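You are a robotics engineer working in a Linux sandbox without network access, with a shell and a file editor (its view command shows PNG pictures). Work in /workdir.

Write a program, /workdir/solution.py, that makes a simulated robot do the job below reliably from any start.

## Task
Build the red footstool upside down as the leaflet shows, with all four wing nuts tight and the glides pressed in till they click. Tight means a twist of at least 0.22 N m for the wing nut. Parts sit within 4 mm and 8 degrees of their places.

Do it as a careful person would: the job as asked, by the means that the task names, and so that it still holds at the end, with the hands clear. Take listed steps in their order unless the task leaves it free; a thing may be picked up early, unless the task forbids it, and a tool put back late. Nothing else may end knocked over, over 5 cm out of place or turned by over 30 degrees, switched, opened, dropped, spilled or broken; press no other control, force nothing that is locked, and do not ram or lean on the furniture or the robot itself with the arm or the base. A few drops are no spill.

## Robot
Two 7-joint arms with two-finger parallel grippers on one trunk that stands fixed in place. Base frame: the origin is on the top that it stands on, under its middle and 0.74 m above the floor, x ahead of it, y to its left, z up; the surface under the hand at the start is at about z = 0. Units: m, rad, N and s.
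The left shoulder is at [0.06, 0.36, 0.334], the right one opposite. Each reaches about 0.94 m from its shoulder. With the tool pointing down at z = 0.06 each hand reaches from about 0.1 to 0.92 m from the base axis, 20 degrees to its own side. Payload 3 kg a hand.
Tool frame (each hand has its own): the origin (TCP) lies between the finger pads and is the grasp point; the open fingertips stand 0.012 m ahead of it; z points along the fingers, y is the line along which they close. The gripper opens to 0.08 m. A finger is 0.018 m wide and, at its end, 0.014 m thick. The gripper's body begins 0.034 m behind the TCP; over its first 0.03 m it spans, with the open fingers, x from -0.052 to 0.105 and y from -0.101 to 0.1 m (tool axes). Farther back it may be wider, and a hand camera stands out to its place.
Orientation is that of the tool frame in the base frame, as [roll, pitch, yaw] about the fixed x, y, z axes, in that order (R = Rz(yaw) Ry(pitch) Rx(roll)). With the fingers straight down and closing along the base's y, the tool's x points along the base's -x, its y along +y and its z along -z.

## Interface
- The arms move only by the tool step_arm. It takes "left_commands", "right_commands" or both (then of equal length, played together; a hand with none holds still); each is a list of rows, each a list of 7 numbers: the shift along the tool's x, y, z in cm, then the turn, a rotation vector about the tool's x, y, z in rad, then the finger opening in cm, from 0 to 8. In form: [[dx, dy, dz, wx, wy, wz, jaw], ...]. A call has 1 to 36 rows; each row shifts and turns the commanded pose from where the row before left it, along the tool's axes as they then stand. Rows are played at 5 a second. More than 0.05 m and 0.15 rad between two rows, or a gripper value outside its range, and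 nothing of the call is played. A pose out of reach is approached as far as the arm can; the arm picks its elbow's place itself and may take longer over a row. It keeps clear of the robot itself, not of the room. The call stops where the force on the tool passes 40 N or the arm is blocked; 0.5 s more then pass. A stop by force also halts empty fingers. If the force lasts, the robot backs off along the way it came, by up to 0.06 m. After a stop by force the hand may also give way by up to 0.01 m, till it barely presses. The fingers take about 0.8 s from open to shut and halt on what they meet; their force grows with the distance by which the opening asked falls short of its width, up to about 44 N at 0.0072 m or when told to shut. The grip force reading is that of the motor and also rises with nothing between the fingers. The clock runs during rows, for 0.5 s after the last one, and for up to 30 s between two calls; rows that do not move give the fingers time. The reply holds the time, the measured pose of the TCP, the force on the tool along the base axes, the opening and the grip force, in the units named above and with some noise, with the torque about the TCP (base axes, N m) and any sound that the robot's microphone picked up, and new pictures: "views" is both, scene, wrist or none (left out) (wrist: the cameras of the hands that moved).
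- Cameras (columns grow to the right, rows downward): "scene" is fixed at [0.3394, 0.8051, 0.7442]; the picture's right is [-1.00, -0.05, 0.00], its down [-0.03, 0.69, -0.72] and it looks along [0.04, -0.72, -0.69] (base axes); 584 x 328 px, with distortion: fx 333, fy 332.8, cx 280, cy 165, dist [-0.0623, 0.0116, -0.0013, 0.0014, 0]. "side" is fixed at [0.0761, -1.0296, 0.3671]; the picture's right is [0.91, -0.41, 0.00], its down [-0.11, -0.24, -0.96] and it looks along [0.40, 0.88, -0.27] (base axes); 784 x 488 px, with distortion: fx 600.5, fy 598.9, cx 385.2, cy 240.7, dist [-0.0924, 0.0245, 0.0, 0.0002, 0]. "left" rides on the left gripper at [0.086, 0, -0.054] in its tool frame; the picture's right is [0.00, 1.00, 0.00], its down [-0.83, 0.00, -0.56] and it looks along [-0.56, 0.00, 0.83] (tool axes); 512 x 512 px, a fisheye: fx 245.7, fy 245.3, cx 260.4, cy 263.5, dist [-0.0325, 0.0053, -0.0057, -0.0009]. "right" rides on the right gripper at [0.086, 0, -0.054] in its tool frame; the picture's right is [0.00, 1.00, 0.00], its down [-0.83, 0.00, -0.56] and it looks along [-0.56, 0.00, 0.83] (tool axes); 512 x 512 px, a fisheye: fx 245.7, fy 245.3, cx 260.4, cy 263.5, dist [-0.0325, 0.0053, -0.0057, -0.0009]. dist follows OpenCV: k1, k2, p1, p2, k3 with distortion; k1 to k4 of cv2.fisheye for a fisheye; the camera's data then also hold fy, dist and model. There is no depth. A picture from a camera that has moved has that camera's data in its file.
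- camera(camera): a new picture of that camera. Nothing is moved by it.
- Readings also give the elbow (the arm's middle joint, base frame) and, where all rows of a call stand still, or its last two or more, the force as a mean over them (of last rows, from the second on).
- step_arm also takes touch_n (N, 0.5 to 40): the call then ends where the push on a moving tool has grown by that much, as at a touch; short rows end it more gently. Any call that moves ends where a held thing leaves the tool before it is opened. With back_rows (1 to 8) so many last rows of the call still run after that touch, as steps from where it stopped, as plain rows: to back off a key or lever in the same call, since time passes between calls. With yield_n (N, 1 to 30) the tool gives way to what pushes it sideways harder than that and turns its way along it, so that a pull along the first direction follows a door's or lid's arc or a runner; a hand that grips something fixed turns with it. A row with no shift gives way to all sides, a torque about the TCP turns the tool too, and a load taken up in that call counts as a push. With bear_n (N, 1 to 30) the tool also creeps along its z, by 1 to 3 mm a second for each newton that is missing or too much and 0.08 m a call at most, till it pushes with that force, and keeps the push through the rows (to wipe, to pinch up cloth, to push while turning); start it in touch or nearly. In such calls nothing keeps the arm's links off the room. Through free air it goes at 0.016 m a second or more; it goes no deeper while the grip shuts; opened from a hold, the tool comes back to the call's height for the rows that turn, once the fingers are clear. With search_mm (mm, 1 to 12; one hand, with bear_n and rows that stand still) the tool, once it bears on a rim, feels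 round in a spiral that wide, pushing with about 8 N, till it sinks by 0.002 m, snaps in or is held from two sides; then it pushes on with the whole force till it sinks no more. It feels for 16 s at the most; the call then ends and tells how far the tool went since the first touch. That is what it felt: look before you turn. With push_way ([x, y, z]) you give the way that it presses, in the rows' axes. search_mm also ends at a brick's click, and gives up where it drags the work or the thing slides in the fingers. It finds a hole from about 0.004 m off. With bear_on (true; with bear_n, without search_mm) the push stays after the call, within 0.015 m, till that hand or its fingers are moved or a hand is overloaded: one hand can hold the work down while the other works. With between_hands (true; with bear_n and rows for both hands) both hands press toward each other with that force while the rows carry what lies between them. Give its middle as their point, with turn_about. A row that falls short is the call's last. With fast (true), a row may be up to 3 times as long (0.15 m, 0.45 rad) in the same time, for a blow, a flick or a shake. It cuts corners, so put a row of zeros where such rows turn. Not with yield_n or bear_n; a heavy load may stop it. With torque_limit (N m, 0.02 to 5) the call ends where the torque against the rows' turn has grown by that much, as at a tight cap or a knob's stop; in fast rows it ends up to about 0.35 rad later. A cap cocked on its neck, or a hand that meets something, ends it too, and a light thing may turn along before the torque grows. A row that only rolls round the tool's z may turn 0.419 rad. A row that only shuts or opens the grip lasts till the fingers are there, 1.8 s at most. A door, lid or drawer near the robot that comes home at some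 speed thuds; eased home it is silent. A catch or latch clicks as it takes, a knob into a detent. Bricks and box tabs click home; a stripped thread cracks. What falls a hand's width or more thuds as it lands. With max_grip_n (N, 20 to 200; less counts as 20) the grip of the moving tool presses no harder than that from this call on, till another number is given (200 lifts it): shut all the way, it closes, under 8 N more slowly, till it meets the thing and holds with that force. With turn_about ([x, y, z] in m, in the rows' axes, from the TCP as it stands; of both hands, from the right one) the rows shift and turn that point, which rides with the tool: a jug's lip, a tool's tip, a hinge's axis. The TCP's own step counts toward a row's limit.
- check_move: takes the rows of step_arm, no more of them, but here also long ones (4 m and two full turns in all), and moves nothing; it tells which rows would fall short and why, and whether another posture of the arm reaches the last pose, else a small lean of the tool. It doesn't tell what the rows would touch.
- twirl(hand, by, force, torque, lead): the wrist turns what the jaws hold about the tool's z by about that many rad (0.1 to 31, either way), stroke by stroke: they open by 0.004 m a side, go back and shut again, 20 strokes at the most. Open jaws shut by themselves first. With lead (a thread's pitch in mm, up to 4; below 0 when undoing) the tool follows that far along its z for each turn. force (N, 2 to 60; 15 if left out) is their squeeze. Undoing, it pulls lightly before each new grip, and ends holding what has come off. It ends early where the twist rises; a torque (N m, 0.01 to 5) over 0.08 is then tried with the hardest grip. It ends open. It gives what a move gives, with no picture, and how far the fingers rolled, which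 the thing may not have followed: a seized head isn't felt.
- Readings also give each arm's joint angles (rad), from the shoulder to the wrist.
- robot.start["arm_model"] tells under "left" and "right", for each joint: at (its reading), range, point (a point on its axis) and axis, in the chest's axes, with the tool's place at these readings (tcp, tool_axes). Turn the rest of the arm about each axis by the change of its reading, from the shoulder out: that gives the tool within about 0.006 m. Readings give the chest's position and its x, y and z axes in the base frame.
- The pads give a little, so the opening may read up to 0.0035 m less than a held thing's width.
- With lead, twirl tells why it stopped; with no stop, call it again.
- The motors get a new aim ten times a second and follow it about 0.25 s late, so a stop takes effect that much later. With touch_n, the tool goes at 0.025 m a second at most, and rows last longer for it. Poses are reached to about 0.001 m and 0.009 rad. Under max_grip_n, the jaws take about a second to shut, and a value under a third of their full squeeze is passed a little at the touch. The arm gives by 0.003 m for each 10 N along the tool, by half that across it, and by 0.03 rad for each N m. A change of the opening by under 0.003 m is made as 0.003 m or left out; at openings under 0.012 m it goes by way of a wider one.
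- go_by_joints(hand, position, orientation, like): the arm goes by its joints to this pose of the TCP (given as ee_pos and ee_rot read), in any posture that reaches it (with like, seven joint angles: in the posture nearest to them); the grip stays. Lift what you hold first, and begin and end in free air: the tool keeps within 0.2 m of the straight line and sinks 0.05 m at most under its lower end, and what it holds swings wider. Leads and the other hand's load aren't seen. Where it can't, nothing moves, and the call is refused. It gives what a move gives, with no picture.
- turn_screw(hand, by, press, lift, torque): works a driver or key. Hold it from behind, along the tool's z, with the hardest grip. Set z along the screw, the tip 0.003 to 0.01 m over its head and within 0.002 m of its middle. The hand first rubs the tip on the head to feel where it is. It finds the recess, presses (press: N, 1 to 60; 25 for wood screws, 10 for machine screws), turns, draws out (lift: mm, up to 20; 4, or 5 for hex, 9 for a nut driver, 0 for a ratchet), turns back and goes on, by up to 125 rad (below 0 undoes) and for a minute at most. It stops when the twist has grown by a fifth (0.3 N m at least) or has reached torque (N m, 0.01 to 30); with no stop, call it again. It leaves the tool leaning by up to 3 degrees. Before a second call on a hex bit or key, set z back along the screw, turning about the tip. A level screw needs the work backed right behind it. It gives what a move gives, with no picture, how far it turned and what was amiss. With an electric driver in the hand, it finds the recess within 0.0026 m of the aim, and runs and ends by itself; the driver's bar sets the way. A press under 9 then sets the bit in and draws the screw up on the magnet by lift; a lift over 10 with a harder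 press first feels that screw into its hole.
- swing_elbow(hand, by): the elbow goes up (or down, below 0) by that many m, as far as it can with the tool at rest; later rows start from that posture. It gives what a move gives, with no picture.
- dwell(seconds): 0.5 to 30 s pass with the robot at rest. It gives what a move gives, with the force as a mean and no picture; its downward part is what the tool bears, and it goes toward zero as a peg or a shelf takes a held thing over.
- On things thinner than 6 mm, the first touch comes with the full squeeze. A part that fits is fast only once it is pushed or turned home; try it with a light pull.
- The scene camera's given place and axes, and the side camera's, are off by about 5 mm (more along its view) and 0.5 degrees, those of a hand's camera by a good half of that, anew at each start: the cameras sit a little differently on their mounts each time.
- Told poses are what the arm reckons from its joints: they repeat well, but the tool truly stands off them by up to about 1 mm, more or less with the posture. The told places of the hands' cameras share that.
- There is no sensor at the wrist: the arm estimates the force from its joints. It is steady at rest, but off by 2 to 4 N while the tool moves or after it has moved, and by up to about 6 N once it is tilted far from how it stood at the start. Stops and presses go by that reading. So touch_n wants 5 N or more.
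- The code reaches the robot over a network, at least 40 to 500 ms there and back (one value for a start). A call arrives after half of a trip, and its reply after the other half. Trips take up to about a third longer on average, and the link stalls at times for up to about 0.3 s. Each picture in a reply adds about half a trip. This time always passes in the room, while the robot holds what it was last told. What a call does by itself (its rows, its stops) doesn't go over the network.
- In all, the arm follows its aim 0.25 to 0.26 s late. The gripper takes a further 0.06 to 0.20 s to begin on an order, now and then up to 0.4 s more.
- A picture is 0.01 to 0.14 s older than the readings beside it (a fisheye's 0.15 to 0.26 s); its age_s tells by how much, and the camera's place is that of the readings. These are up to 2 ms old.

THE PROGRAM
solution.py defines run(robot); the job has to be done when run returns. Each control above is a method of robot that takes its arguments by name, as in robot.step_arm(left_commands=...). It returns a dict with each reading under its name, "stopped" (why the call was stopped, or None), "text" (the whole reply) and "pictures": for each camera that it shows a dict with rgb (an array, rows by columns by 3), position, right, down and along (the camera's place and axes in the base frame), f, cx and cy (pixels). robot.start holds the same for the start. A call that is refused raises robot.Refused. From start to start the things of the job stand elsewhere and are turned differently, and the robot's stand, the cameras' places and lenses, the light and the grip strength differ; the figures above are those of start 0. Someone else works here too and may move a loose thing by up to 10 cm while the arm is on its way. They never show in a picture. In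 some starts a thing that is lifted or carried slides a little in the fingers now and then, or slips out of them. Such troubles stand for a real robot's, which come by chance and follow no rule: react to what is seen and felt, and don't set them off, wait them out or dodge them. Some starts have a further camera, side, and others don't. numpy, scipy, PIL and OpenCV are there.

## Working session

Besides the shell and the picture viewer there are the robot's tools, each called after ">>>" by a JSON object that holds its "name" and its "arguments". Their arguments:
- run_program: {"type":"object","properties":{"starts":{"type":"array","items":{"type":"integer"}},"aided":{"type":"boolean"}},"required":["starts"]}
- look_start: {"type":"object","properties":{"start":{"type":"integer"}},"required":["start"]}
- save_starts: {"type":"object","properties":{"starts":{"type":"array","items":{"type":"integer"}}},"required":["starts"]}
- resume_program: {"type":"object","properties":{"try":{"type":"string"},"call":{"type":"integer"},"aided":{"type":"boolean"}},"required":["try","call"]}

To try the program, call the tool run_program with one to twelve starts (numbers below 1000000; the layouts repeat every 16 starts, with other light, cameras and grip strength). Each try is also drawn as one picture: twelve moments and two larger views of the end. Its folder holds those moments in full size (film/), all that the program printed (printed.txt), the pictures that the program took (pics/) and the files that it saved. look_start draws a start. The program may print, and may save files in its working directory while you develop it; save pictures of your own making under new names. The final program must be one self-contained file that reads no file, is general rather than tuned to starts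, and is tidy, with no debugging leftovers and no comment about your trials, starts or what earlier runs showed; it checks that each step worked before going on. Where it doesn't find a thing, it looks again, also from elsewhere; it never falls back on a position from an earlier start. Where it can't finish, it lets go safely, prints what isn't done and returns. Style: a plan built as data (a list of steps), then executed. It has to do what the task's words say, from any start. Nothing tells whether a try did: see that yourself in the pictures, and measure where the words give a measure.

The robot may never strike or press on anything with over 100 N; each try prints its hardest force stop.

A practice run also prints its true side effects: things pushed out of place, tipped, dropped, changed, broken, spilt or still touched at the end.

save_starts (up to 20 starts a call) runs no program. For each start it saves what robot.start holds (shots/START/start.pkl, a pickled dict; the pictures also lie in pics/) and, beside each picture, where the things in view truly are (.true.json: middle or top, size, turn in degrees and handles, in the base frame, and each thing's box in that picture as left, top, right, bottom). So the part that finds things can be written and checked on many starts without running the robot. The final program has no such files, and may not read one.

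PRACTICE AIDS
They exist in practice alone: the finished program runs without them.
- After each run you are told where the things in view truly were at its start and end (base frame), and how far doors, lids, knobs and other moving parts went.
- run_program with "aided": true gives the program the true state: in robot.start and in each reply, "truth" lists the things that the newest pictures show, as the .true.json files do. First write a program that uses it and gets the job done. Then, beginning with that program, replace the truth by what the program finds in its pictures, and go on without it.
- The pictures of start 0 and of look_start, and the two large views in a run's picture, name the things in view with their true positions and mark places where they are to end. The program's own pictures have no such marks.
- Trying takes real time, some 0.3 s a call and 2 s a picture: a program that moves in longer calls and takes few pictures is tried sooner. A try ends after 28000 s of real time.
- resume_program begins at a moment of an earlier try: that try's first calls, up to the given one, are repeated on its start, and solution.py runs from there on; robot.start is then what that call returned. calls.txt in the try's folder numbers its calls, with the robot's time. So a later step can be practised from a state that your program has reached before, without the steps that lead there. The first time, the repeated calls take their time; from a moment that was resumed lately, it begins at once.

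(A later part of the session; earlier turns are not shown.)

```bash
cd /workdir; wc -l src/*; cat src/80_job.py
```

```text
    85 src/00_head.py
   100 src/10_kin.py
   234 src/20_shapes.py
   116 src/25_parts.py
   199 src/30_room.py
   279 src/40_view.py
   266 src/45_find.py
   132 src/50_arm.py
   221 src/60_plan.py
   201 src/70_shop.py
    30 src/75_seats.py
    61 src/78_rake.py
   384 src/80_job.py
   186 src/85_nuts.py
    53 src/90_plan.py
  2547 total


# ---------------------------------------------------------------- taking parts and setting them in

HOPS = np.concatenate([np.zeros((2, 3)), ring(6)[[0, 3, 1, 4, 2, 5]] * 0.0013, ring(4) * 0.0025])
PADS = np.array([(x, 0, z) for x in (-7, 0, 7) for z in (-8, 0, 9)]) * MM
SLIPS = [(slide, swing, 0.85) for slide in (0, 0.011, 0.022) for swing in (0, -0.27, 0.27)] \
    + [(0, side * swing, 0.5) for swing in (0.5, 0.75, 1, 1.25, 1.5) for side in (-1, 1)]  # and the score that makes each needless
STANDS = {shape: [UPRIGHT] + [resting(shape, Y, angle) for angle in angles] for shape, angles in (
    (LEG, ()), (LONG_RAIL, (90, -90)), (NOTCHED_RAIL, (90, -90)), (LONG_CLEAT, ()), (SHORT_CLEAT, ()), (NUT, ()), (GLIDE, (50, 90)))}


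class Builder(Workplace):
    """Moves parts from the table into the stool."""

    def __init__(self, robot):
        super().__init__(robot)
        self.mishaps, self.clicked, self.upset = [], set(), False

    def target(self, seat):
        return (self.built[seat.base] if seat.base else self.top).T @ seat.T

    def sits(self, body, seat):
        T = inv(self.target(seat)) @ twins(body)[0]
        return any(np.less(gap(T, turned(Z, a * DEG)), (0.004, 0.2)).all() for a in seat.turns)

    def spots(self, body, any_rest=False):
        """Sites where a part may be set down to be taken anew: on free stretches of the table, a nut also on a leg."""
        shape, skyline = body.shape, Skyline([b for b in self.bodies + self.fixed if b is not self.active.held], self.arms)
        rests = RESTS.get(shape, [UPRIGHT] + LYING)
        present = min(rests, key=lambda rest: norm(rest[2, :3] - twins(body)[0][2, :3]))
        rests = [(rest, 0.6 * (rest is not UPRIGHT)) for rest in STANDS[shape]]
        rests += [(present, 0.6)] * (any_rest and not any(np.allclose(present, rest) for rest in STANDS[shape]))
        if any_rest and body is self.active.held:  # at a pinch it is let go just as it hangs
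            hanging = hand_down((0, 0, 0)) @ self.active.in_hand
            rests.append((raised(hanging, 0.002 - apply(hand_down((0, 0, 0)), self.active.solids.corners)[:, 2].min()), 8))
        xs, ys = np.arange(0.16, 0.62, 0.02), np.arange(self.ends[0] + 0.14, self.ends[1] - 0.14, 0.02)
        places, sites = np.stack(np.meshgrid(xs, ys, [0]), -1).reshape(-1, 3), []
        tall, low = skyline.distances(0.04), skyline.distances(0.003)
        worth = np.minimum(tall, 2 * low).clip(max=0.15)[skyline.cells(places)] - 0.08 * np.abs(places[:, 1])
        for _ in range(5):
            place, cramped = places[worth.argmax()], 0.15 - tall[skyline.cells(places[worth.argmax()])].clip(max=0.15)
            worth[norm(places - place) < 0.15] = -2
            for (rest, cost), yaw in itertools.product(rests, ROUND):
                T = laid(shape, rest, place, yaw)
                if low[skyline.cells(apply(T, shape.cloud))].min() > 0.015:
                    sites += [Site(T, drop=drop, cost=cost + drop / 0.012 + 20 * cramped * any_rest)
                              for drop in ((0, 0.006, 0.012, 0.018) if shape is GLIDE else (0, 0.003))]
        if shape is NUT and not any_rest:
            sites += [Site(self.built[seat].T @ seat_pose(0, 0, LEG_TOP, yaw), cost=0.4) for seat in LEG_SEATS for yaw in ROUND]
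        return sites

    def planner(self, parts, bodies=None):
        return Planner({arm: self.room(arm, bodies) for arm in self.arms}, self.active, parts, self.mishaps)

    def choose(self, seats):
        """The next move towards one of the seats; parts that lie awkwardly go first, while there is most room."""
        shape = seats[0].shape
        goals = [Site(self.target(seat) @ turned(Z, a * DEG), seat.high, drop, 10 * drop, seat=seat)
                 for seat in seats for a in seat.turns for drop in seat.drops]
        bodies = [self.active.held] if self.active.held else self.loose(shape)
        misplaced = [b for b in bodies if any(overlap(b, Body(shape, goal.T)) > 0.05 for goal in goals)]
        awkward = [b for b in bodies if twins(b)[0][2, 2] < 0.9]
        for group in [misplaced] if misplaced else [awkward, [b for b in bodies if b not in awkward]]:
            move = group and self.planner(group).best(goals, lambda: self.spots(group[0]))
            if move:
                return move
        return None

    def see(self, body, views):
        """Fits a loose part anew, which has to be about where it was."""
        free, others = ON_TABLE if on_table(body) else leeway(1.5, 1.5), [b for b in self.things if b is not body]
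        seen = slid(self.refit(body, views, free, 3 * free), views, others, 3 * free)
        if seen.score < 0.32:
            self.lose(body)
            raise Trouble(f'the {body.shape.name} is not where it was')
        if body.shape is LEG:
            turn_to_slots(seen, views, others, bias=0.5)
        body.T, body.score = seen.T, seen.score

    def see_held(self, arm, view, carried=True):
        """Measures how the part sits in the fingers, where it may have slid and swung if it was carried; tells whether that is known."""
        shape, others = arm.held.shape, [b for b in self.things if b is not arm.held]
        if len(Trace(arm.held, view, others, 0)) < 8:  # a leg hides it
            return True
        wide, down = leeway((4, 0.4, 4), (0.7, 5, 1.5), arm.T), unit(-arm.T[2, :3] * (1, 0, 1))
        best = self.refit(arm.held, [view], leeway((1.5, 0.4, 1), (0.7, 1.5, 1.5), arm.T), wide)
        best = slid(best, [view], others, wide) if carried else best
        best.score += 0.1
        if shape is NUT:  # the jaws turn its wings
            guesses = [(arm.in_hand @ turned(Z, angle * DEG), 0.85) for angle in range(-48, 49, 8)]
        else:
            guesses = [(turned(Y, swing) @ pose(down * slide) @ arm.in_hand, enough) for slide, swing, enough in SLIPS]
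        for in_hand, enough in guesses if carried and shape is not GLIDE else ():
            if best.score < enough and (shape is NUT or shape.solids.distance(apply(inv(in_hand), PADS)).min() < 0):
                seen = fit(Body(shape, arm.T @ in_hand), [view], others, wide)
                inside = -hand_solids(arm.width).nearest(apply(inv(arm.T) @ seen.T, shape.cloud))
                if seen.score > max(best.score, 0.95 - enough) and inside < (0.002 if shape is NUT else 0.006):
                    best = seen
        arm.held.score = best.score
        if best.score > 0.25:
            arm.held.T, arm.in_hand = best.T, inv(arm.T) @ best.T
        return best.score > 0.33 or shape is GLIDE

    def draw_off(self, arm):
        """Draws the held part off an arm's base, on which it would drag as it is lifted."""
        out = np.concatenate([apply(arm.held.T, arm.held.shape.cloud) - a.chain.shoulder for a in self.arms]) * (1, 1, 0)
        out = out[norm(out).argmin()]
        T = pose(unit(out) * (0.083 - norm(out)) + 0.004 * Z) @ arm.aim
        if norm(out) < 0.078 and self.room(arm).shaft(T, HOVER, arm.solids) < np.inf:
            arm.feel(T)

    def take(self, move):
        """Takes a part and lifts it; tells False, with nothing done, where it stands too far from where it was thought to."""
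        arm, grasp, site = move.arm, move.grasp, move.start.site
        body, site.body.T = site.body, site.T
        arm.fingers(grasp.width + SPARE)
        self.travel(arm, move.start.posture)
        for high in (0.03, 0):
            self.see(body, [self.look(arm)])
            if np.greater(gap(body.T @ grasp.T, site.T @ grasp.T), (0.006, 0.15)).any():
                self.mishaps.append(site.T @ grasp.T)
                arm.rise()
                return False
            arm.feel(raised(body.T @ grasp.T, high))
        arm.fingers(0)
        if arm.empty or not 0.6 * (HUB_LOW * MM if body.shape is NUT else grasp.width) < arm.width < grasp.width + 0.004:
            raise Trouble(f'the fingers missed the {body.shape.name}')
        arm.held, arm.in_hand = body, inv(grasp.T)
        self.draw_off(arm)
        arm.rise()
        if not self.see_held(arm, self.look(arm)):
            arm.move(raised(arm.aim, (site.T @ grasp.T - arm.aim)[2, 3]), 0.02, touch_n=8)
            self.leave(arm, site.T)
            self.mishaps.append(site.T @ grasp.T)
            raise Trouble(f'the {body.shape.name} did not sit in the fingers as it should')
        return True

    def leave(self, arm, T):
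        """Lets go of the held part, withdraws, and looks whether it stays in this pose."""
        body = arm.held
        arm.let_go()
        body.T = T
        arm.rise()
        return body, self.look(arm)

    def set_down(self, move):
        arm, site = move.arm, move.goal.site
        self.travel(arm, move.goal.posture)
        known = self.see_held(arm, self.look(arm))
        goal = site.T @ inv(arm.in_hand)
        if known:
            arm.feel(raised(goal, site.drop + 0.008))
        arm.move(raised(goal, site.drop or -0.002), 0.006 if known else 0.015, touch_n=6 if known else 10)
        body, view = self.leave(arm, site.T)
        self.see(body, [view])

    def put_aside(self, body):
        """Takes a part, unless one is held already, and sets it down in the open."""
        body = self.active.held or body
        spots = self.spots(body, any_rest=True)
        move = spots and self.planner([body]).best(spots, list)
        if not move:
            raise NoRoom(f'the {body.shape.name} cannot be set aside')
        if move.arm.held or self.take(move):
            self.set_down(move)

    def rake(self, part):
        """Pushes a part towards the open with the end of a rail or a cleat, and looks where it has got to."""
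        nook = Nook(self.planner([part]))
        options = (([b for b in self.loose(shape) if b is not part], list(nook.sites(shape))) for shape in RAKES)
        moves = [self.planner(rakes).best(sites, list) for rakes, sites in options if rakes and sites]
        move = min(filter(None, moves), key=lambda move: move.cost, default=None)
        if not move:
            raise NoRoom(f'the {part.shape.name} cannot be raked out')
        arm, site = move.arm, move.goal.site
        if not self.take(move):
            return
        self.travel(arm, move.goal.posture)
        known = self.see_held(arm, self.look(arm))
        goal = raised(site.T, site.drop) @ inv(arm.in_hand)
        if known and np.less(gap(goal, site.T @ move.grasp.T), (0.03, 0.15)).all():
            arm.reach(raised(goal, move.goal.high), 0.05)
            arm.feel(goal)
            arm.move(pose(site.slide) @ goal, 0.025, touch_n=20)
            arm.move(pose(unit(site.slide) * -0.004) @ arm.aim)
            arm.rise()
            part.T = site.result
            self.mishaps.append(goal)
        self.put_aside(arm.held)
        self.review(part.middle)

    def loosen(self, part):
        """Takes a step towards getting a part into the open: sets it or a neighbour aside, or rakes it out."""
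        gaps = {b: part.shape.solids.distance(apply(inv(part.T) @ b.T, b.shape.cloud)).min() for b in self.loose(*PARTS)} | {part: -1}
        ways = [(gaps[b], self.put_aside, b) for b in gaps if gaps[b] < 0.15] + [(0.04, self.rake, part)]
        for _, action, body in sorted(ways, key=lambda way: way[0]):
            with contextlib.suppress(NoRoom):
                return action(body)
            if self.active.held:
                break
        raise NoRoom(f'the {part.shape.name} is out of reach')

    def make_room(self, targets):
        """Moves those parts to the open that are shut in, or that the stool would shut in."""
        given_up = []
        for _ in range(16):
            bodies = [Body(seat.shape, self.target(seat)) for seat in LEG_SEATS + LONG_RAIL_SEATS + NOTCHED_RAIL_SEATS]
            bodies += [b for b in self.bodies if b.shape not in PARTS]
            parts = (b for b in self.loose(*PARTS) if b not in given_up)
            part = self.active.held or next((b for b in parts if self.planner([b], bodies + [b]).ease() > 4), None)
            if not part:
                break
            try:
                self.loosen(part)
            except NoRoom:
                given_up.append(part)
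        return targets[0]

    def see_base(self, seat, view):
        """Fits anew what a seat belongs to."""
        seen = self.see_top([view])
        if seat.base:
            leg = self.refit(self.built[seat.base], [view], leeway((1.5, 1.5, 0.7), (0.7, 0.7, 1)))
            if leg.score > 0.4:
                self.built[seat.base].T, seen = leg.T, True
        if not seen:
            raise Trouble('the stool is not where it was')

    def push_in(self, arm, goal, seat, drop):
        """Lowers the held part into its seat by feel; tells whether it went in."""
        for force in (8, 20):
            arm.move(raised(goal, drop or -0.002 - force / 3000), 0.008, touch_n=force)
            high = arm.T[2, 3] - goal[2, 3]
            if seat.shape is NUT:
                arm.move(raised(arm.aim, 0.007), 0.005, touch_n=7)
                return arm.T[2, 3] - goal[2, 3] - high < 0.003 and abs(high) < 0.006
            if high < drop + 0.003 or high > seat.stages[-1] - 0.003:
                break
        return high < drop + 0.003

    def wiggle_in(self, arm, goal, seat, stage):
        """Circles a long part down past an edge, on which it would swing unfelt; tells whether both its ends are in."""
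        circle = [pose(way * 0.002) @ raised(goal, stage + 0.0025 - k * 0.0002) for k, way in enumerate(np.tile(ring(6), (5, 1)))]
        arm.play(circle + [raised(goal, stage - h) for h in (0.004, 0.005, 0.006)], touch_n=14)
        known = self.see_held(arm, self.look(arm), carried=False)
        ends = apply(inv(self.target(seat)) @ twins(arm.held)[0], np.outer((-1, 1), X * seat.shape.cloud[:, 0].max()))
        return known and ends[:, 2].max() < stage - 0.0025

    def insert(self, move):
        """Brings the held part into a seat, unless what is seen on the way calls for another plan."""
        arm, site, seat = move.arm, move.goal.site, move.goal.site.seat
        turn, stages, hops = inv(self.target(seat)) @ site.T, list(seat.stages), list(HOPS)

        def sight():
            view = self.look(arm)
            if not self.see_held(arm, view):
                raise Trouble(f'the {seat.shape.name} is not to be seen in the fingers')
            self.see_base(seat, view)
            return aim()

        def aim():
            return pose(hops[0]) @ self.target(seat) @ turn @ inv(arm.in_hand)

        def astray(goal, leeway):
            return np.greater(gap(goal, site.T @ move.grasp.T), leeway).any()

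        self.travel(arm, move.goal.posture)
        goal, clicks = sight(), arm.clicks
        if astray(goal, (0.005, 0.08)):
            return
        arm.reach(raised(goal, move.goal.high + site.drop))
        arm.feel(raised(goal, stages[0] + 0.008))
        goal = sight()
        while stages:
            if astray(goal, (0.008, 0.15)):
                return arm.rise()
            arm.feel(raised(goal, stages[0] + 0.004))
            passed = seat.shape not in LONG_PARTS or self.wiggle_in(arm, goal, seat, stages[0])
            if passed and (len(stages) > 1 or self.push_in(arm, aim(), seat, site.drop)):
                goal, stages = aim(), stages[1:]
                continue
            arm.reach(raised(goal, stages[0] + 0.005), 0.03)
            if len(hops) == 1:
                arm.rise()
                self.mishaps.append(site.T @ move.grasp.T)
                self.put_aside(arm.held)
                raise Trouble(f'the {seat.shape.name} does not go in')
            hops.pop(0)
            goal = sight()
        self.clicked |= {seat} if arm.clicks > clicks else set()
        body, view = self.leave(arm, self.target(seat) @ turn)
        self.see_base(seat, view)
        body.T = self.target(seat) @ turn
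        self.see_seated(body, seat, view)

    def see_seated(self, body, seat, view):
        """Fits a part that was left in a seat; where one view does not show it there, more are taken."""
        if seat.shape is GLIDE:
            there = likeness('pale', view.read(view.project(body.middle + ring(8) * 0.003 + Z * 0.005))).mean() > 0.6
        else:
            leeways = [leeway((1, 1, 0.2), (0.3, 0.3, 1.5))] + [leeway((2, 2, 10), (4, 4, 2))] * (seat.shape in LONG_PARTS)
            seen = self.refit(body, [view], *leeways)
            if seat.shape is not NUT and not (seen.score > 0.45 and self.sits(seen, seat)):
                seen = self.refit(body, [view] + self.look_around(body.middle), *leeways)
            body.T, there = seen.T, seen.score > 0.42 or seat.shape is NUT
        if not there:
            self.lose(body)
            raise Trouble(f'the {seat.shape.name} is not to be seen in its place')

    def set_in(self, seats):
        """Fills one of the seats, and gives that seat once its part has been seen in it."""
        shape = seats[0].shape
        for attempt in range(10):
            if self.active.held and self.active.held.shape is not shape:
                self.put_aside(self.active.held)
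            if not self.active.held:
                for body, seat in itertools.product(self.loose(shape), seats):
                    if self.sits(body, seat):
                        self.built[seat] = body
                        return seat
                if self.lacks(shape) and not (attempt and self.loose(shape)):
                    self.find(shape, 3 if self.loose(shape) else 8)
                    continue
            if not self.loose(shape):
                raise Trouble(f'no {shape.name} is to be seen')
            move = self.choose(seats)
            if not move:
                self.loosen(self.active.held or self.loose(shape)[attempt % len(self.loose(shape))])
            elif move.arm.held or self.take(move):
                (self.insert if move.goal.site.seat else self.set_down)(move)
        raise Trouble(f'the {shape.name} does not get to its place')

    def see_slots(self, leg, views):
        """Makes sure of the sides on which a leg has its slots, with more views where these leave a doubt."""
        if turn_to_slots(copy.copy(leg), views, [b for b in self.things if b is not leg]) < 0.6:
            views = views + self.look_around(leg.middle)
        turn_to_slots(leg, views, self.things, bias=0.1)

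    def check_slots(self, groups):
        """Looks whether each leg has its slots inward, and sets it in anew where it has not."""
        for seat in groups[0]:
            if seat not in self.built:
                self.set_in([seat])
        views = self.look_around(self.top.middle)
        for seat in groups[0]:
            self.see_slots(self.built[seat], views)
            if not self.sits(self.built[seat], seat):
                del self.built[seat]
                raise Trouble('a leg has its slots the wrong way')
        return groups[0]

    def lay_out(self, shapes):
        """Finds the top and the parts."""
        views = self.survey()
        for shape in PARTS:
            self.find(shape, 2)
        for leg in self.loose(LEG):
            self.see_slots(leg, views)
        return shapes[0]

    def recover(self):
        """After trouble: frees the hand, withdraws it, and looks what has become of the things around it."""
        arm, self.upset = self.active, False
        place = arm.T[:3, 3]
        if arm.held and arm.empty:
            self.lose(arm.held)
            arm.held = None
        elif arm.width > arm.opening + 0.002 and not arm.held:
            arm.let_go()
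        if arm.ceiling > place[2] + 0.01:
            self.mishaps.append(arm.aim)
        arm.rise()
        if arm.held and not self.see_held(arm, self.look(arm)):
            self.put_aside(arm.held)
        if self.bodies:
            self.review(place)

    def stand_back(self, postures):
        """Sets down what a hand still holds, and parks both arms."""
        if self.active.held:
            self.put_aside(self.active.held)
        self.travel(self.active, postures[0])
        return postures[0]
```

```bash
cd /workdir; cat src/78_rake.py src/30_room.py
```

```text
# ---------------------------------------------------------------- raking a part out of a nook with the end of another

RAKES = {shape: resting(shape, Y, 90) for shape in (LONG_RAIL, LONG_CLEAT, SHORT_CLEAT)}


class Nook:
    """The pushes that bring a part which is shut in towards the open."""

    def __init__(self, planner):
        self.planner, self.part, self.room = planner, planner.bodies[0], planner.rooms[planner.active]
        self.skyline, self.centre = planner.stout_skyline, self.part.middle * (1, 1, 0)
        self.taken = Skyline([b for b in self.room.bodies if b is not self.part], []).full > 0.003
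        self.taken |= ndimage.binary_erosion(Skyline([], planner.arms).full, iterations=6)
        self.taken[:self.skyline.cells(-0.03 * X)[0]] = True
        self.tall, self.cloud = self.skyline.distances(0.04).clip(max=0.12), apply(self.part.T, self.part.shape.cloud)
        self.pushes = sorted(self.useful_pushes(), key=lambda push: push[0])[:60]

    def clash(self, shift, way):
        """On how many cells of the map the part runs into things as it is shifted along a way."""
        points = apply(shift, self.cloud)
        cells = self.skyline.cells(points[(points - self.cloud) @ way >= 0])
        return len(np.unique(np.ravel_multi_index(cells, Skyline.SIZE)[self.taken[cells]]))

    def hardship(self, shift):
        """How hard the part is to take after a shift, and how far from the open: the more and the cheaper the grasps, the less."""
        costs = [self.planner.guess(T, self.skyline) + self.planner.costs for T in twins(Body(self.part.shape, shift @ self.part.T))[:12]]
        room = self.tall[self.skyline.cells(apply(shift, self.cloud))]
        return -np.log(np.exp(-np.array(costs)).sum() + 1e-4) - 25 * (room.mean() + room.max())

    def useful_pushes(self):
        """For each its cost, its way, where across and along that it meets the part, its length, and where it leaves the part."""
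        local, radius = self.cloud - self.centre, self.part.shape.radius
        axis, hardship, clash = np.linalg.svd(local[:, :2], False)[2][0], self.hardship(np.eye(4)), self.clash(np.eye(4), X)
        for way in apply(turned(Z, np.arctan2(axis[1], axis[0])), ring(4 if radius > 0.03 else 24)):
            across = np.cross(Z, way)
            half = np.abs(local @ across).max() - 0.015
            for aside in np.linspace(-half, half, 7) if half > 0.02 else [0]:
                behind = (local[np.abs(local @ across - aside) < 0.005] @ way).min(initial=0)
                point, swing = self.centre + across * aside + way * behind, -aside / (aside ** 2 + behind ** 2 + radius ** 2 / 3)
                for length in (0.025, 0.045, 0.07, 0.1, 0.14):
                    shifts = [pose(point + way * s, Z * swing * s) @ pose(-point) for s in np.arange(length, 0, -0.015)]
                    if max(self.clash(shift, way) for shift in shifts) > clash + 2 or abs(swing * length) > 0.6:
                        break
                    gain = hardship - self.hardship(shifts[0])
                    if gain > 0.6:
                        yield 20 - gain + 25 * length, way, aside, behind, length, shifts[0] @ self.part.T

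    def sites(self, rake):
        """Where a rake that hangs end down has room to come down behind the part and to push it."""
        local = self.cloud - self.centre
        for (cost, way, aside, behind, length, result), quarter in itertools.product(self.pushes, range(0, 360, 90)):
            T, across = laid(rake, RAKES[rake], (0, 0), np.arctan2(way[1], way[0]) / DEG + quarter), np.cross(Z, way)
            depth, width = (apply(T, rake.solids.corners) @ np.column_stack([way, across])).max(0)
            middle = aside + np.sign(aside) * (width - 0.005)
            start = (local[np.abs(local @ across - middle) < width + 0.004] @ way).min() - 0.005
            T, slide = pose(self.centre + across * middle + way * (start - depth)) @ T, way * (length + behind - start)
            if all(self.room.around_tool(pose(slide * share + 0.004 * Z) @ T, rake.solids, [self.part], FAR) > 0.003
                   for share in np.linspace(0, 1, int(length / 0.03) + 2)):
                yield Site(T, 0.07, 0.004, cost + 150 * max(0, 0.014 - width), slide=slide, result=result)


# ---------------------------------------------------------------- clearances and paths

BASE_BALLS = np.array([(-0.08, 0, 0.03, 0.09), *((0, 0, z, 0.075) for z in (0.03, 0.07, 0.11, 0.15)), (0, 0, 0.21, 0.06)])
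HAND_BALLS = np.array([(0, -0.07, -0.07, 0.05), (0, 0, -0.07, 0.055), (0, 0.07, -0.07, 0.05), (0.085, 0, -0.065, 0.03),
                       (0, -0.04, -0.01, 0.028), (0, 0.04, -0.01, 0.028)])
HAND_GEAR = Solids(hand_solids(0).pieces[2:5])  # the camera, and the box behind the fingers
OWN_MARGIN, GEAR_MARGIN = 0.02, 0.027           # the robot keeps that far from itself
FAR = 0.04                                      # clearances are told up to here
WALL, BACK_WALL = 0.86, -0.36


class Skyline:
    """A map of how high things stand, made a little too lean or too stout, for a quick first test of many tool poses."""
    CORNER, CELL, SIZE = np.array([-0.4, -1.2]), 0.004, np.array([340, 600])
    BASE = Solids([rod(194, (148, 150)), rod(170, (328, 330)), rod(200, (88, 90), at(-80))]).surface(CELL)[0]  # with the robot's margin
    MARKS = Solids(hand_solids(0).pieces[:6]).surface(0.024)[0]  # points on the hand, without its fingers

    def __init__(self, bodies, arms, stout=False):
        points = [apply(b.T, b.shape.cloud) for b in bodies] + [self.BASE + arm.chain.shoulder * (1, 1, 0) for arm in arms]
        points, self.full = np.concatenate(points), np.zeros(self.SIZE)
        points = points[points[:, 2] < 0.6]
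        np.maximum.at(self.full, self.cells(points), points[:, 2])
        self.heights = ndimage.grey_dilation(self.full, 5) if stout else ndimage.grey_erosion(ndimage.grey_closing(self.full, 3), 3)

    def cells(self, points):
        return tuple(np.moveaxis(((points[..., :2] - self.CORNER) / self.CELL).astype(int).clip(0, self.SIZE - 1), -1, 0))

    def distances(self, height):
        """A map of the distance from things that are higher than this."""
        return ndimage.distance_transform_edt(self.full < height) * self.CELL

    def clears(self, tools, fingers):
        """Which tool poses, each with the points of its fingers, stand above all things."""
        points = np.concatenate([apply(tools, self.MARKS), fingers], 1)
        return (points[..., 2] > self.heights[self.cells(points)] - 0.001).all(1)


class Room:
    """What one arm has to keep clear of, while the other stands still."""

    def __init__(self, arm, other, bodies):
        self.chain, self.barred, self.trail = arm.chain, arm.barred, arm.trail
        clouds = [apply(b.T, b.shape.cloud) for b in bodies]
        self.bodies, self.clouds = bodies, clouds
        self.lows, self.highs = np.array([c.min(0) for c in clouds]), np.array([c.max(0) for c in clouds])
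        self.tree = cKDTree(np.concatenate(clouds), balanced_tree=False)
        frames = other.chain.frames(other.q)
        bases = [BASE_BALLS[:, :3] + a.chain.shoulder * (1, 1, 0) for a in (arm, other)]
        self.balls = np.concatenate(bases + [other.chain.balls(frames), apply(frames[7], HAND_BALLS[:, :3])])
        self.radii = np.concatenate([BASE_BALLS[:, 3], BASE_BALLS[:, 3], BALL_RADIUS, HAND_BALLS[:, 3]])

    def around_tool(self, T, solids, but=(), table=0.0):
        """The clearance of solids that ride on the tool from all things but some, and from the table, eased by table."""
        corners = apply(T, solids.corners)
        low, high = corners.min(0), corners.max(0)
        least = min(FAR, low[2] + table, WALL - high[0], low[0] - BACK_WALL)
        near = np.flatnonzero(((self.lows < high + FAR) & (self.highs > low - FAR)).all(1))
        near = [self.clouds[k] for k in near if self.bodies[k] not in but]
        return min(least, solids.nearest(apply(inv(T), np.concatenate(near)))) if near else least

    def around_arm(self, postures, hand, load=None):
        """The clearance of the links from things, and of the links, the hand and its load from the robot itself."""
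        frames = self.chain.frames(postures)
        balls, tools = self.chain.balls(frames), inv(frames[:, 7])
        moving, near_end, far_end = BALL_LINK > 1, BALL_LINK < 2, BALL_LINK > 3
        things = self.tree.query(balls[:, moving], distance_upper_bound=0.07 + FAR)[0]
        x, _, z = np.moveaxis(balls[:, moving], -1, 0)
        things = np.min([things, z, WALL - x, x - BACK_WALL], 0) - BALL_RADIUS[moving]
        fixed = np.concatenate([np.broadcast_to(self.balls, (len(balls),) + self.balls.shape), balls[:, near_end]], 1)
        radii = np.concatenate([self.radii, BALL_RADIUS[near_end]])
        far = norm(balls[:, far_end, None] - fixed[:, None]) - BALL_RADIUS[far_end, None] - radii
        elbow = norm(balls[:, moving & ~far_end, None] - self.balls) - BALL_RADIUS[moving & ~far_end, None] - self.radii
        least = np.minimum(things.min(1), np.minimum(far.min((1, 2)), elbow.min((1, 2))) - OWN_MARGIN).clip(max=FAR)
        local = apply(tools, fixed)
        rows, columns = np.nonzero(norm(local) < 0.32)
        for solids, margin in [(hand, OWN_MARGIN), (HAND_GEAR, GEAR_MARGIN)] + [(load, 0.004)] * bool(load):
            np.minimum.at(least, rows, solids.distance(local[rows, columns]) - radii[columns] - margin)
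        return least

    def shaft(self, T, high, solids, but=()):
        """What the tightness of the tool's way straight down by high to T costs; at T itself it may all but touch."""
        least = FAR * (self.around_tool(T, solids, but, 0.008) > 0.0003)
        for height in np.linspace(0.006, high, int(high / 0.02) + 2):
            if least > 0.002:
                least = min(least, self.around_tool(raised(T, height), solids, but, 0.008))
        return 1.5 * max(0, 1 - least / 0.012) ** 2 if least > 0.002 else np.inf

    def along(self, q, poses, hand, load=None):
        """The arm's least clearance as it follows these tool poses from a posture; 0 where it can't follow them."""
        way, miss = self.chain.follow(q, poses)
        return self.around_arm(way, hand, load).min() if miss < 0.001 and self.chain.slack(way).min() > 0.04 else 0

    def posture(self, T, high, hand, near):
        """The cost of the best posture from which the tool goes straight down by high to T, and that posture."""
        postures = self.chain.postures(T, 48)
        postures = postures[self.chain.slack(postures) > 0.06]
        if not len(postures):
            return np.inf, None
        costs = 0.6 * (1 - self.chain.slack(postures) / 0.5).clip(0) ** 2 + 0.1 * np.abs(postures[:, 2]) + 0.03 * norm(postures - near)
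        costs += ramp(postures[:, 3], 2.7, 2.85) * ramp(np.abs(postures[:, 2]), 1.0, 1.5)  # folded and rolled over
        costs += sum(2 * np.exp(-(norm(postures - q) / 0.8) ** 2) for q in self.barred)
        order = np.argsort(costs)
        order = np.concatenate([order[:12:2], order[12::max(1, len(order) // 10)]])
        way, miss = self.chain.follow(postures[order], [raised(T, h) for h in np.linspace(0, high, 5)])
        good = (miss < 0.001) & (self.chain.slack(way).min(1) > 0.05) & (np.abs(np.diff(way, axis=1)).max((1, 2)) < 0.2 + high)
        if not good.any():
            return np.inf, None
        way, costs = way[good], costs[order][good]
        room = self.around_arm(way[:, ::2].reshape(-1, 7), hand).reshape(-1, 3).min(1)
        costs += 1.5 * (1 - room / 0.03).clip(0) ** 2 + 0.6 * (1 - self.chain.slack(way).min(1) / 0.3).clip(0) ** 2
        costs[room < 0.002] = np.inf
        return costs.min(), way[costs.argmin(), -1]


class Passage:
    """The search for a way by the joints from one posture to another; its margins grow from what the ends allow."""
    MARGINS, GROWTH = np.array([0.015, 0.03]), np.array([0.06, 0.12])  # of the arm and of the tool

    def __init__(self, room, start, goal, hand, load, rng):
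        self.room, self.chain, self.hand, self.load, self.rng = room, room.chain, hand, load, rng
        self.ends, self.solids = np.array([start, goal]), hand + load if load else hand
        self.barred = [q for q in room.barred if norm(self.ends - q).min() > 0.3]
        tools = self.chain.frames(self.ends)[:, 7]
        self.corners = apply(tools, self.solids.corners)
        self.margins = np.column_stack([room.around_arm(self.ends, hand, load), [room.around_tool(T, self.solids) for T in tools]])

    def free_share(self, a, b):
        """The share of the way from posture a to b that is free."""
        frames = self.chain.frames(np.linspace(a, b, 9))
        marks = np.concatenate([apply(frames[:, 7], self.solids.corners), frames[:, :7, :3, 3]], 1)
        shares = np.linspace(0, 1, int(norm(np.diff(marks, axis=0)).sum(0).max() / 0.015) + 3)
        for first in range(1, len(shares), 16):
            postures = a + shares[first:first + 16, None] * (b - a)
            tools = self.chain.frames(postures)[:, 7]
            moved = norm(apply(tools, self.solids.corners)[:, None] - self.corners).max(-1)
            needs = np.minimum((self.margins - 0.002 + moved[..., None] * self.GROWTH).min(1), self.MARGINS)
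            arm_room = self.room.around_arm(postures, self.hand, self.load)
            for k, (q, T, need) in enumerate(zip(postures, tools, needs)):
                if arm_room[k] < need[0] or self.room.around_tool(T, self.solids) < need[1] \
                        or any(norm(q - barred) < 0.25 for barred in self.barred):
                    return shares[first + k - 1]
        return 1.0

    def aims(self, trees):
        """Postures to head for: above the two ends and in the open, back the way the arm came, and then at random."""
        out = []
        for q, other in (self.ends, self.ends[::-1]):
            T = self.chain.frames(q)[7]
            out_front = (self.chain.shoulder * (1, 0.5, 0) + 0.45 * X - T[:3, 3]) * (1, 1, 0)
            for height, share in itertools.product((0.08, 0.17, 0.28), (0, 0.5)):
                way = [pose((Z * height + out_front * share) * s) @ T for s in np.linspace(0.2, 1, 5)]
                out.append(self.chain.follow(q, way)[0][-1])
            out += [np.append(aim[:6], other[6]) for aim in out[-4:]]
        yield from sorted(out + [(a + b) / 2 for a, b in zip(out[:6], out[10:16])], key=lambda q: norm(self.ends - q).sum())
        yield from self.room.trail[:-9:-1]
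        for _ in range(300):
            small = min(trees, key=len)
            yield small[self.rng.integers(len(small))][-1] + self.rng.normal(size=7) * 0.25
            yield self.ends[0] + self.rng.uniform(-0.3, 1.3) * (self.ends[1] - self.ends[0]) + self.rng.normal(size=7) * 0.7

    def grow(self, tree, aim):
        """Extends a tree, a list of paths from its root, towards a posture; gives the new path and whether it got there."""
        path = min(tree, key=lambda p: norm(p[-1] - aim))
        share = self.free_share(path[-1], aim)
        step = (aim - path[-1]) * (1 if share == 1 else 0.8 * share)
        if share == 1 or norm(step) > 0.05:
            tree += [path + [path[-1] + step * s] for s in (0.5, 1)]
            return tree[-1], share == 1
        return None, False

    def shortened(self, path):
        """The path without needless corners, the other way round."""
        path = [a + s * (b - a) for a, b in zip(path, path[1:]) for s in (0, 1 / 3, 2 / 3)] + path[-1:]
        kept = [len(path) - 1]
        while kept[-1]:
            kept.append(next((k for k in range(kept[-1] - 1) if self.free_share(path[kept[-1]], path[k]) == 1), kept[-1] - 1))
        return [path[k] for k in kept]

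    def in_stages(self, a, b):
        """The postures after a that lead to b in moves whose arcs are flat enough for the robot."""
        places = self.chain.frames(np.linspace(a, b, 15))[:, 7, :3, 3]
        if norm(places - np.linspace(places[0], places[-1], 15)).max() < 0.16 and places[:, 2].min() > places[[0, -1], 2].min() - 0.035:
            return [b]
        return self.in_stages(a, (a + b) / 2) + self.in_stages((a + b) / 2, b)

    def search(self):
        """The postures to go through, or None."""
        trees = [[[q]] for q in self.ends]
        if self.free_share(*self.ends) == 1:
            return self.in_stages(*self.ends)
        for aim, side in ((aim, side) for aim in self.aims(trees) for side in (0, 1)):
            one = self.grow(trees[side], aim.clip(self.chain.low + 0.06, self.chain.high - 0.06))[0]
            other, joined = self.grow(trees[1 - side], one[-1]) if one else (None, False)
            if joined:
                path = self.shortened(self.shortened((one + other[-2::-1])[::1 - 2 * side]))
                return [q for a, b in zip(path, path[1:]) for q in self.in_stages(a, b)]
        return None
```

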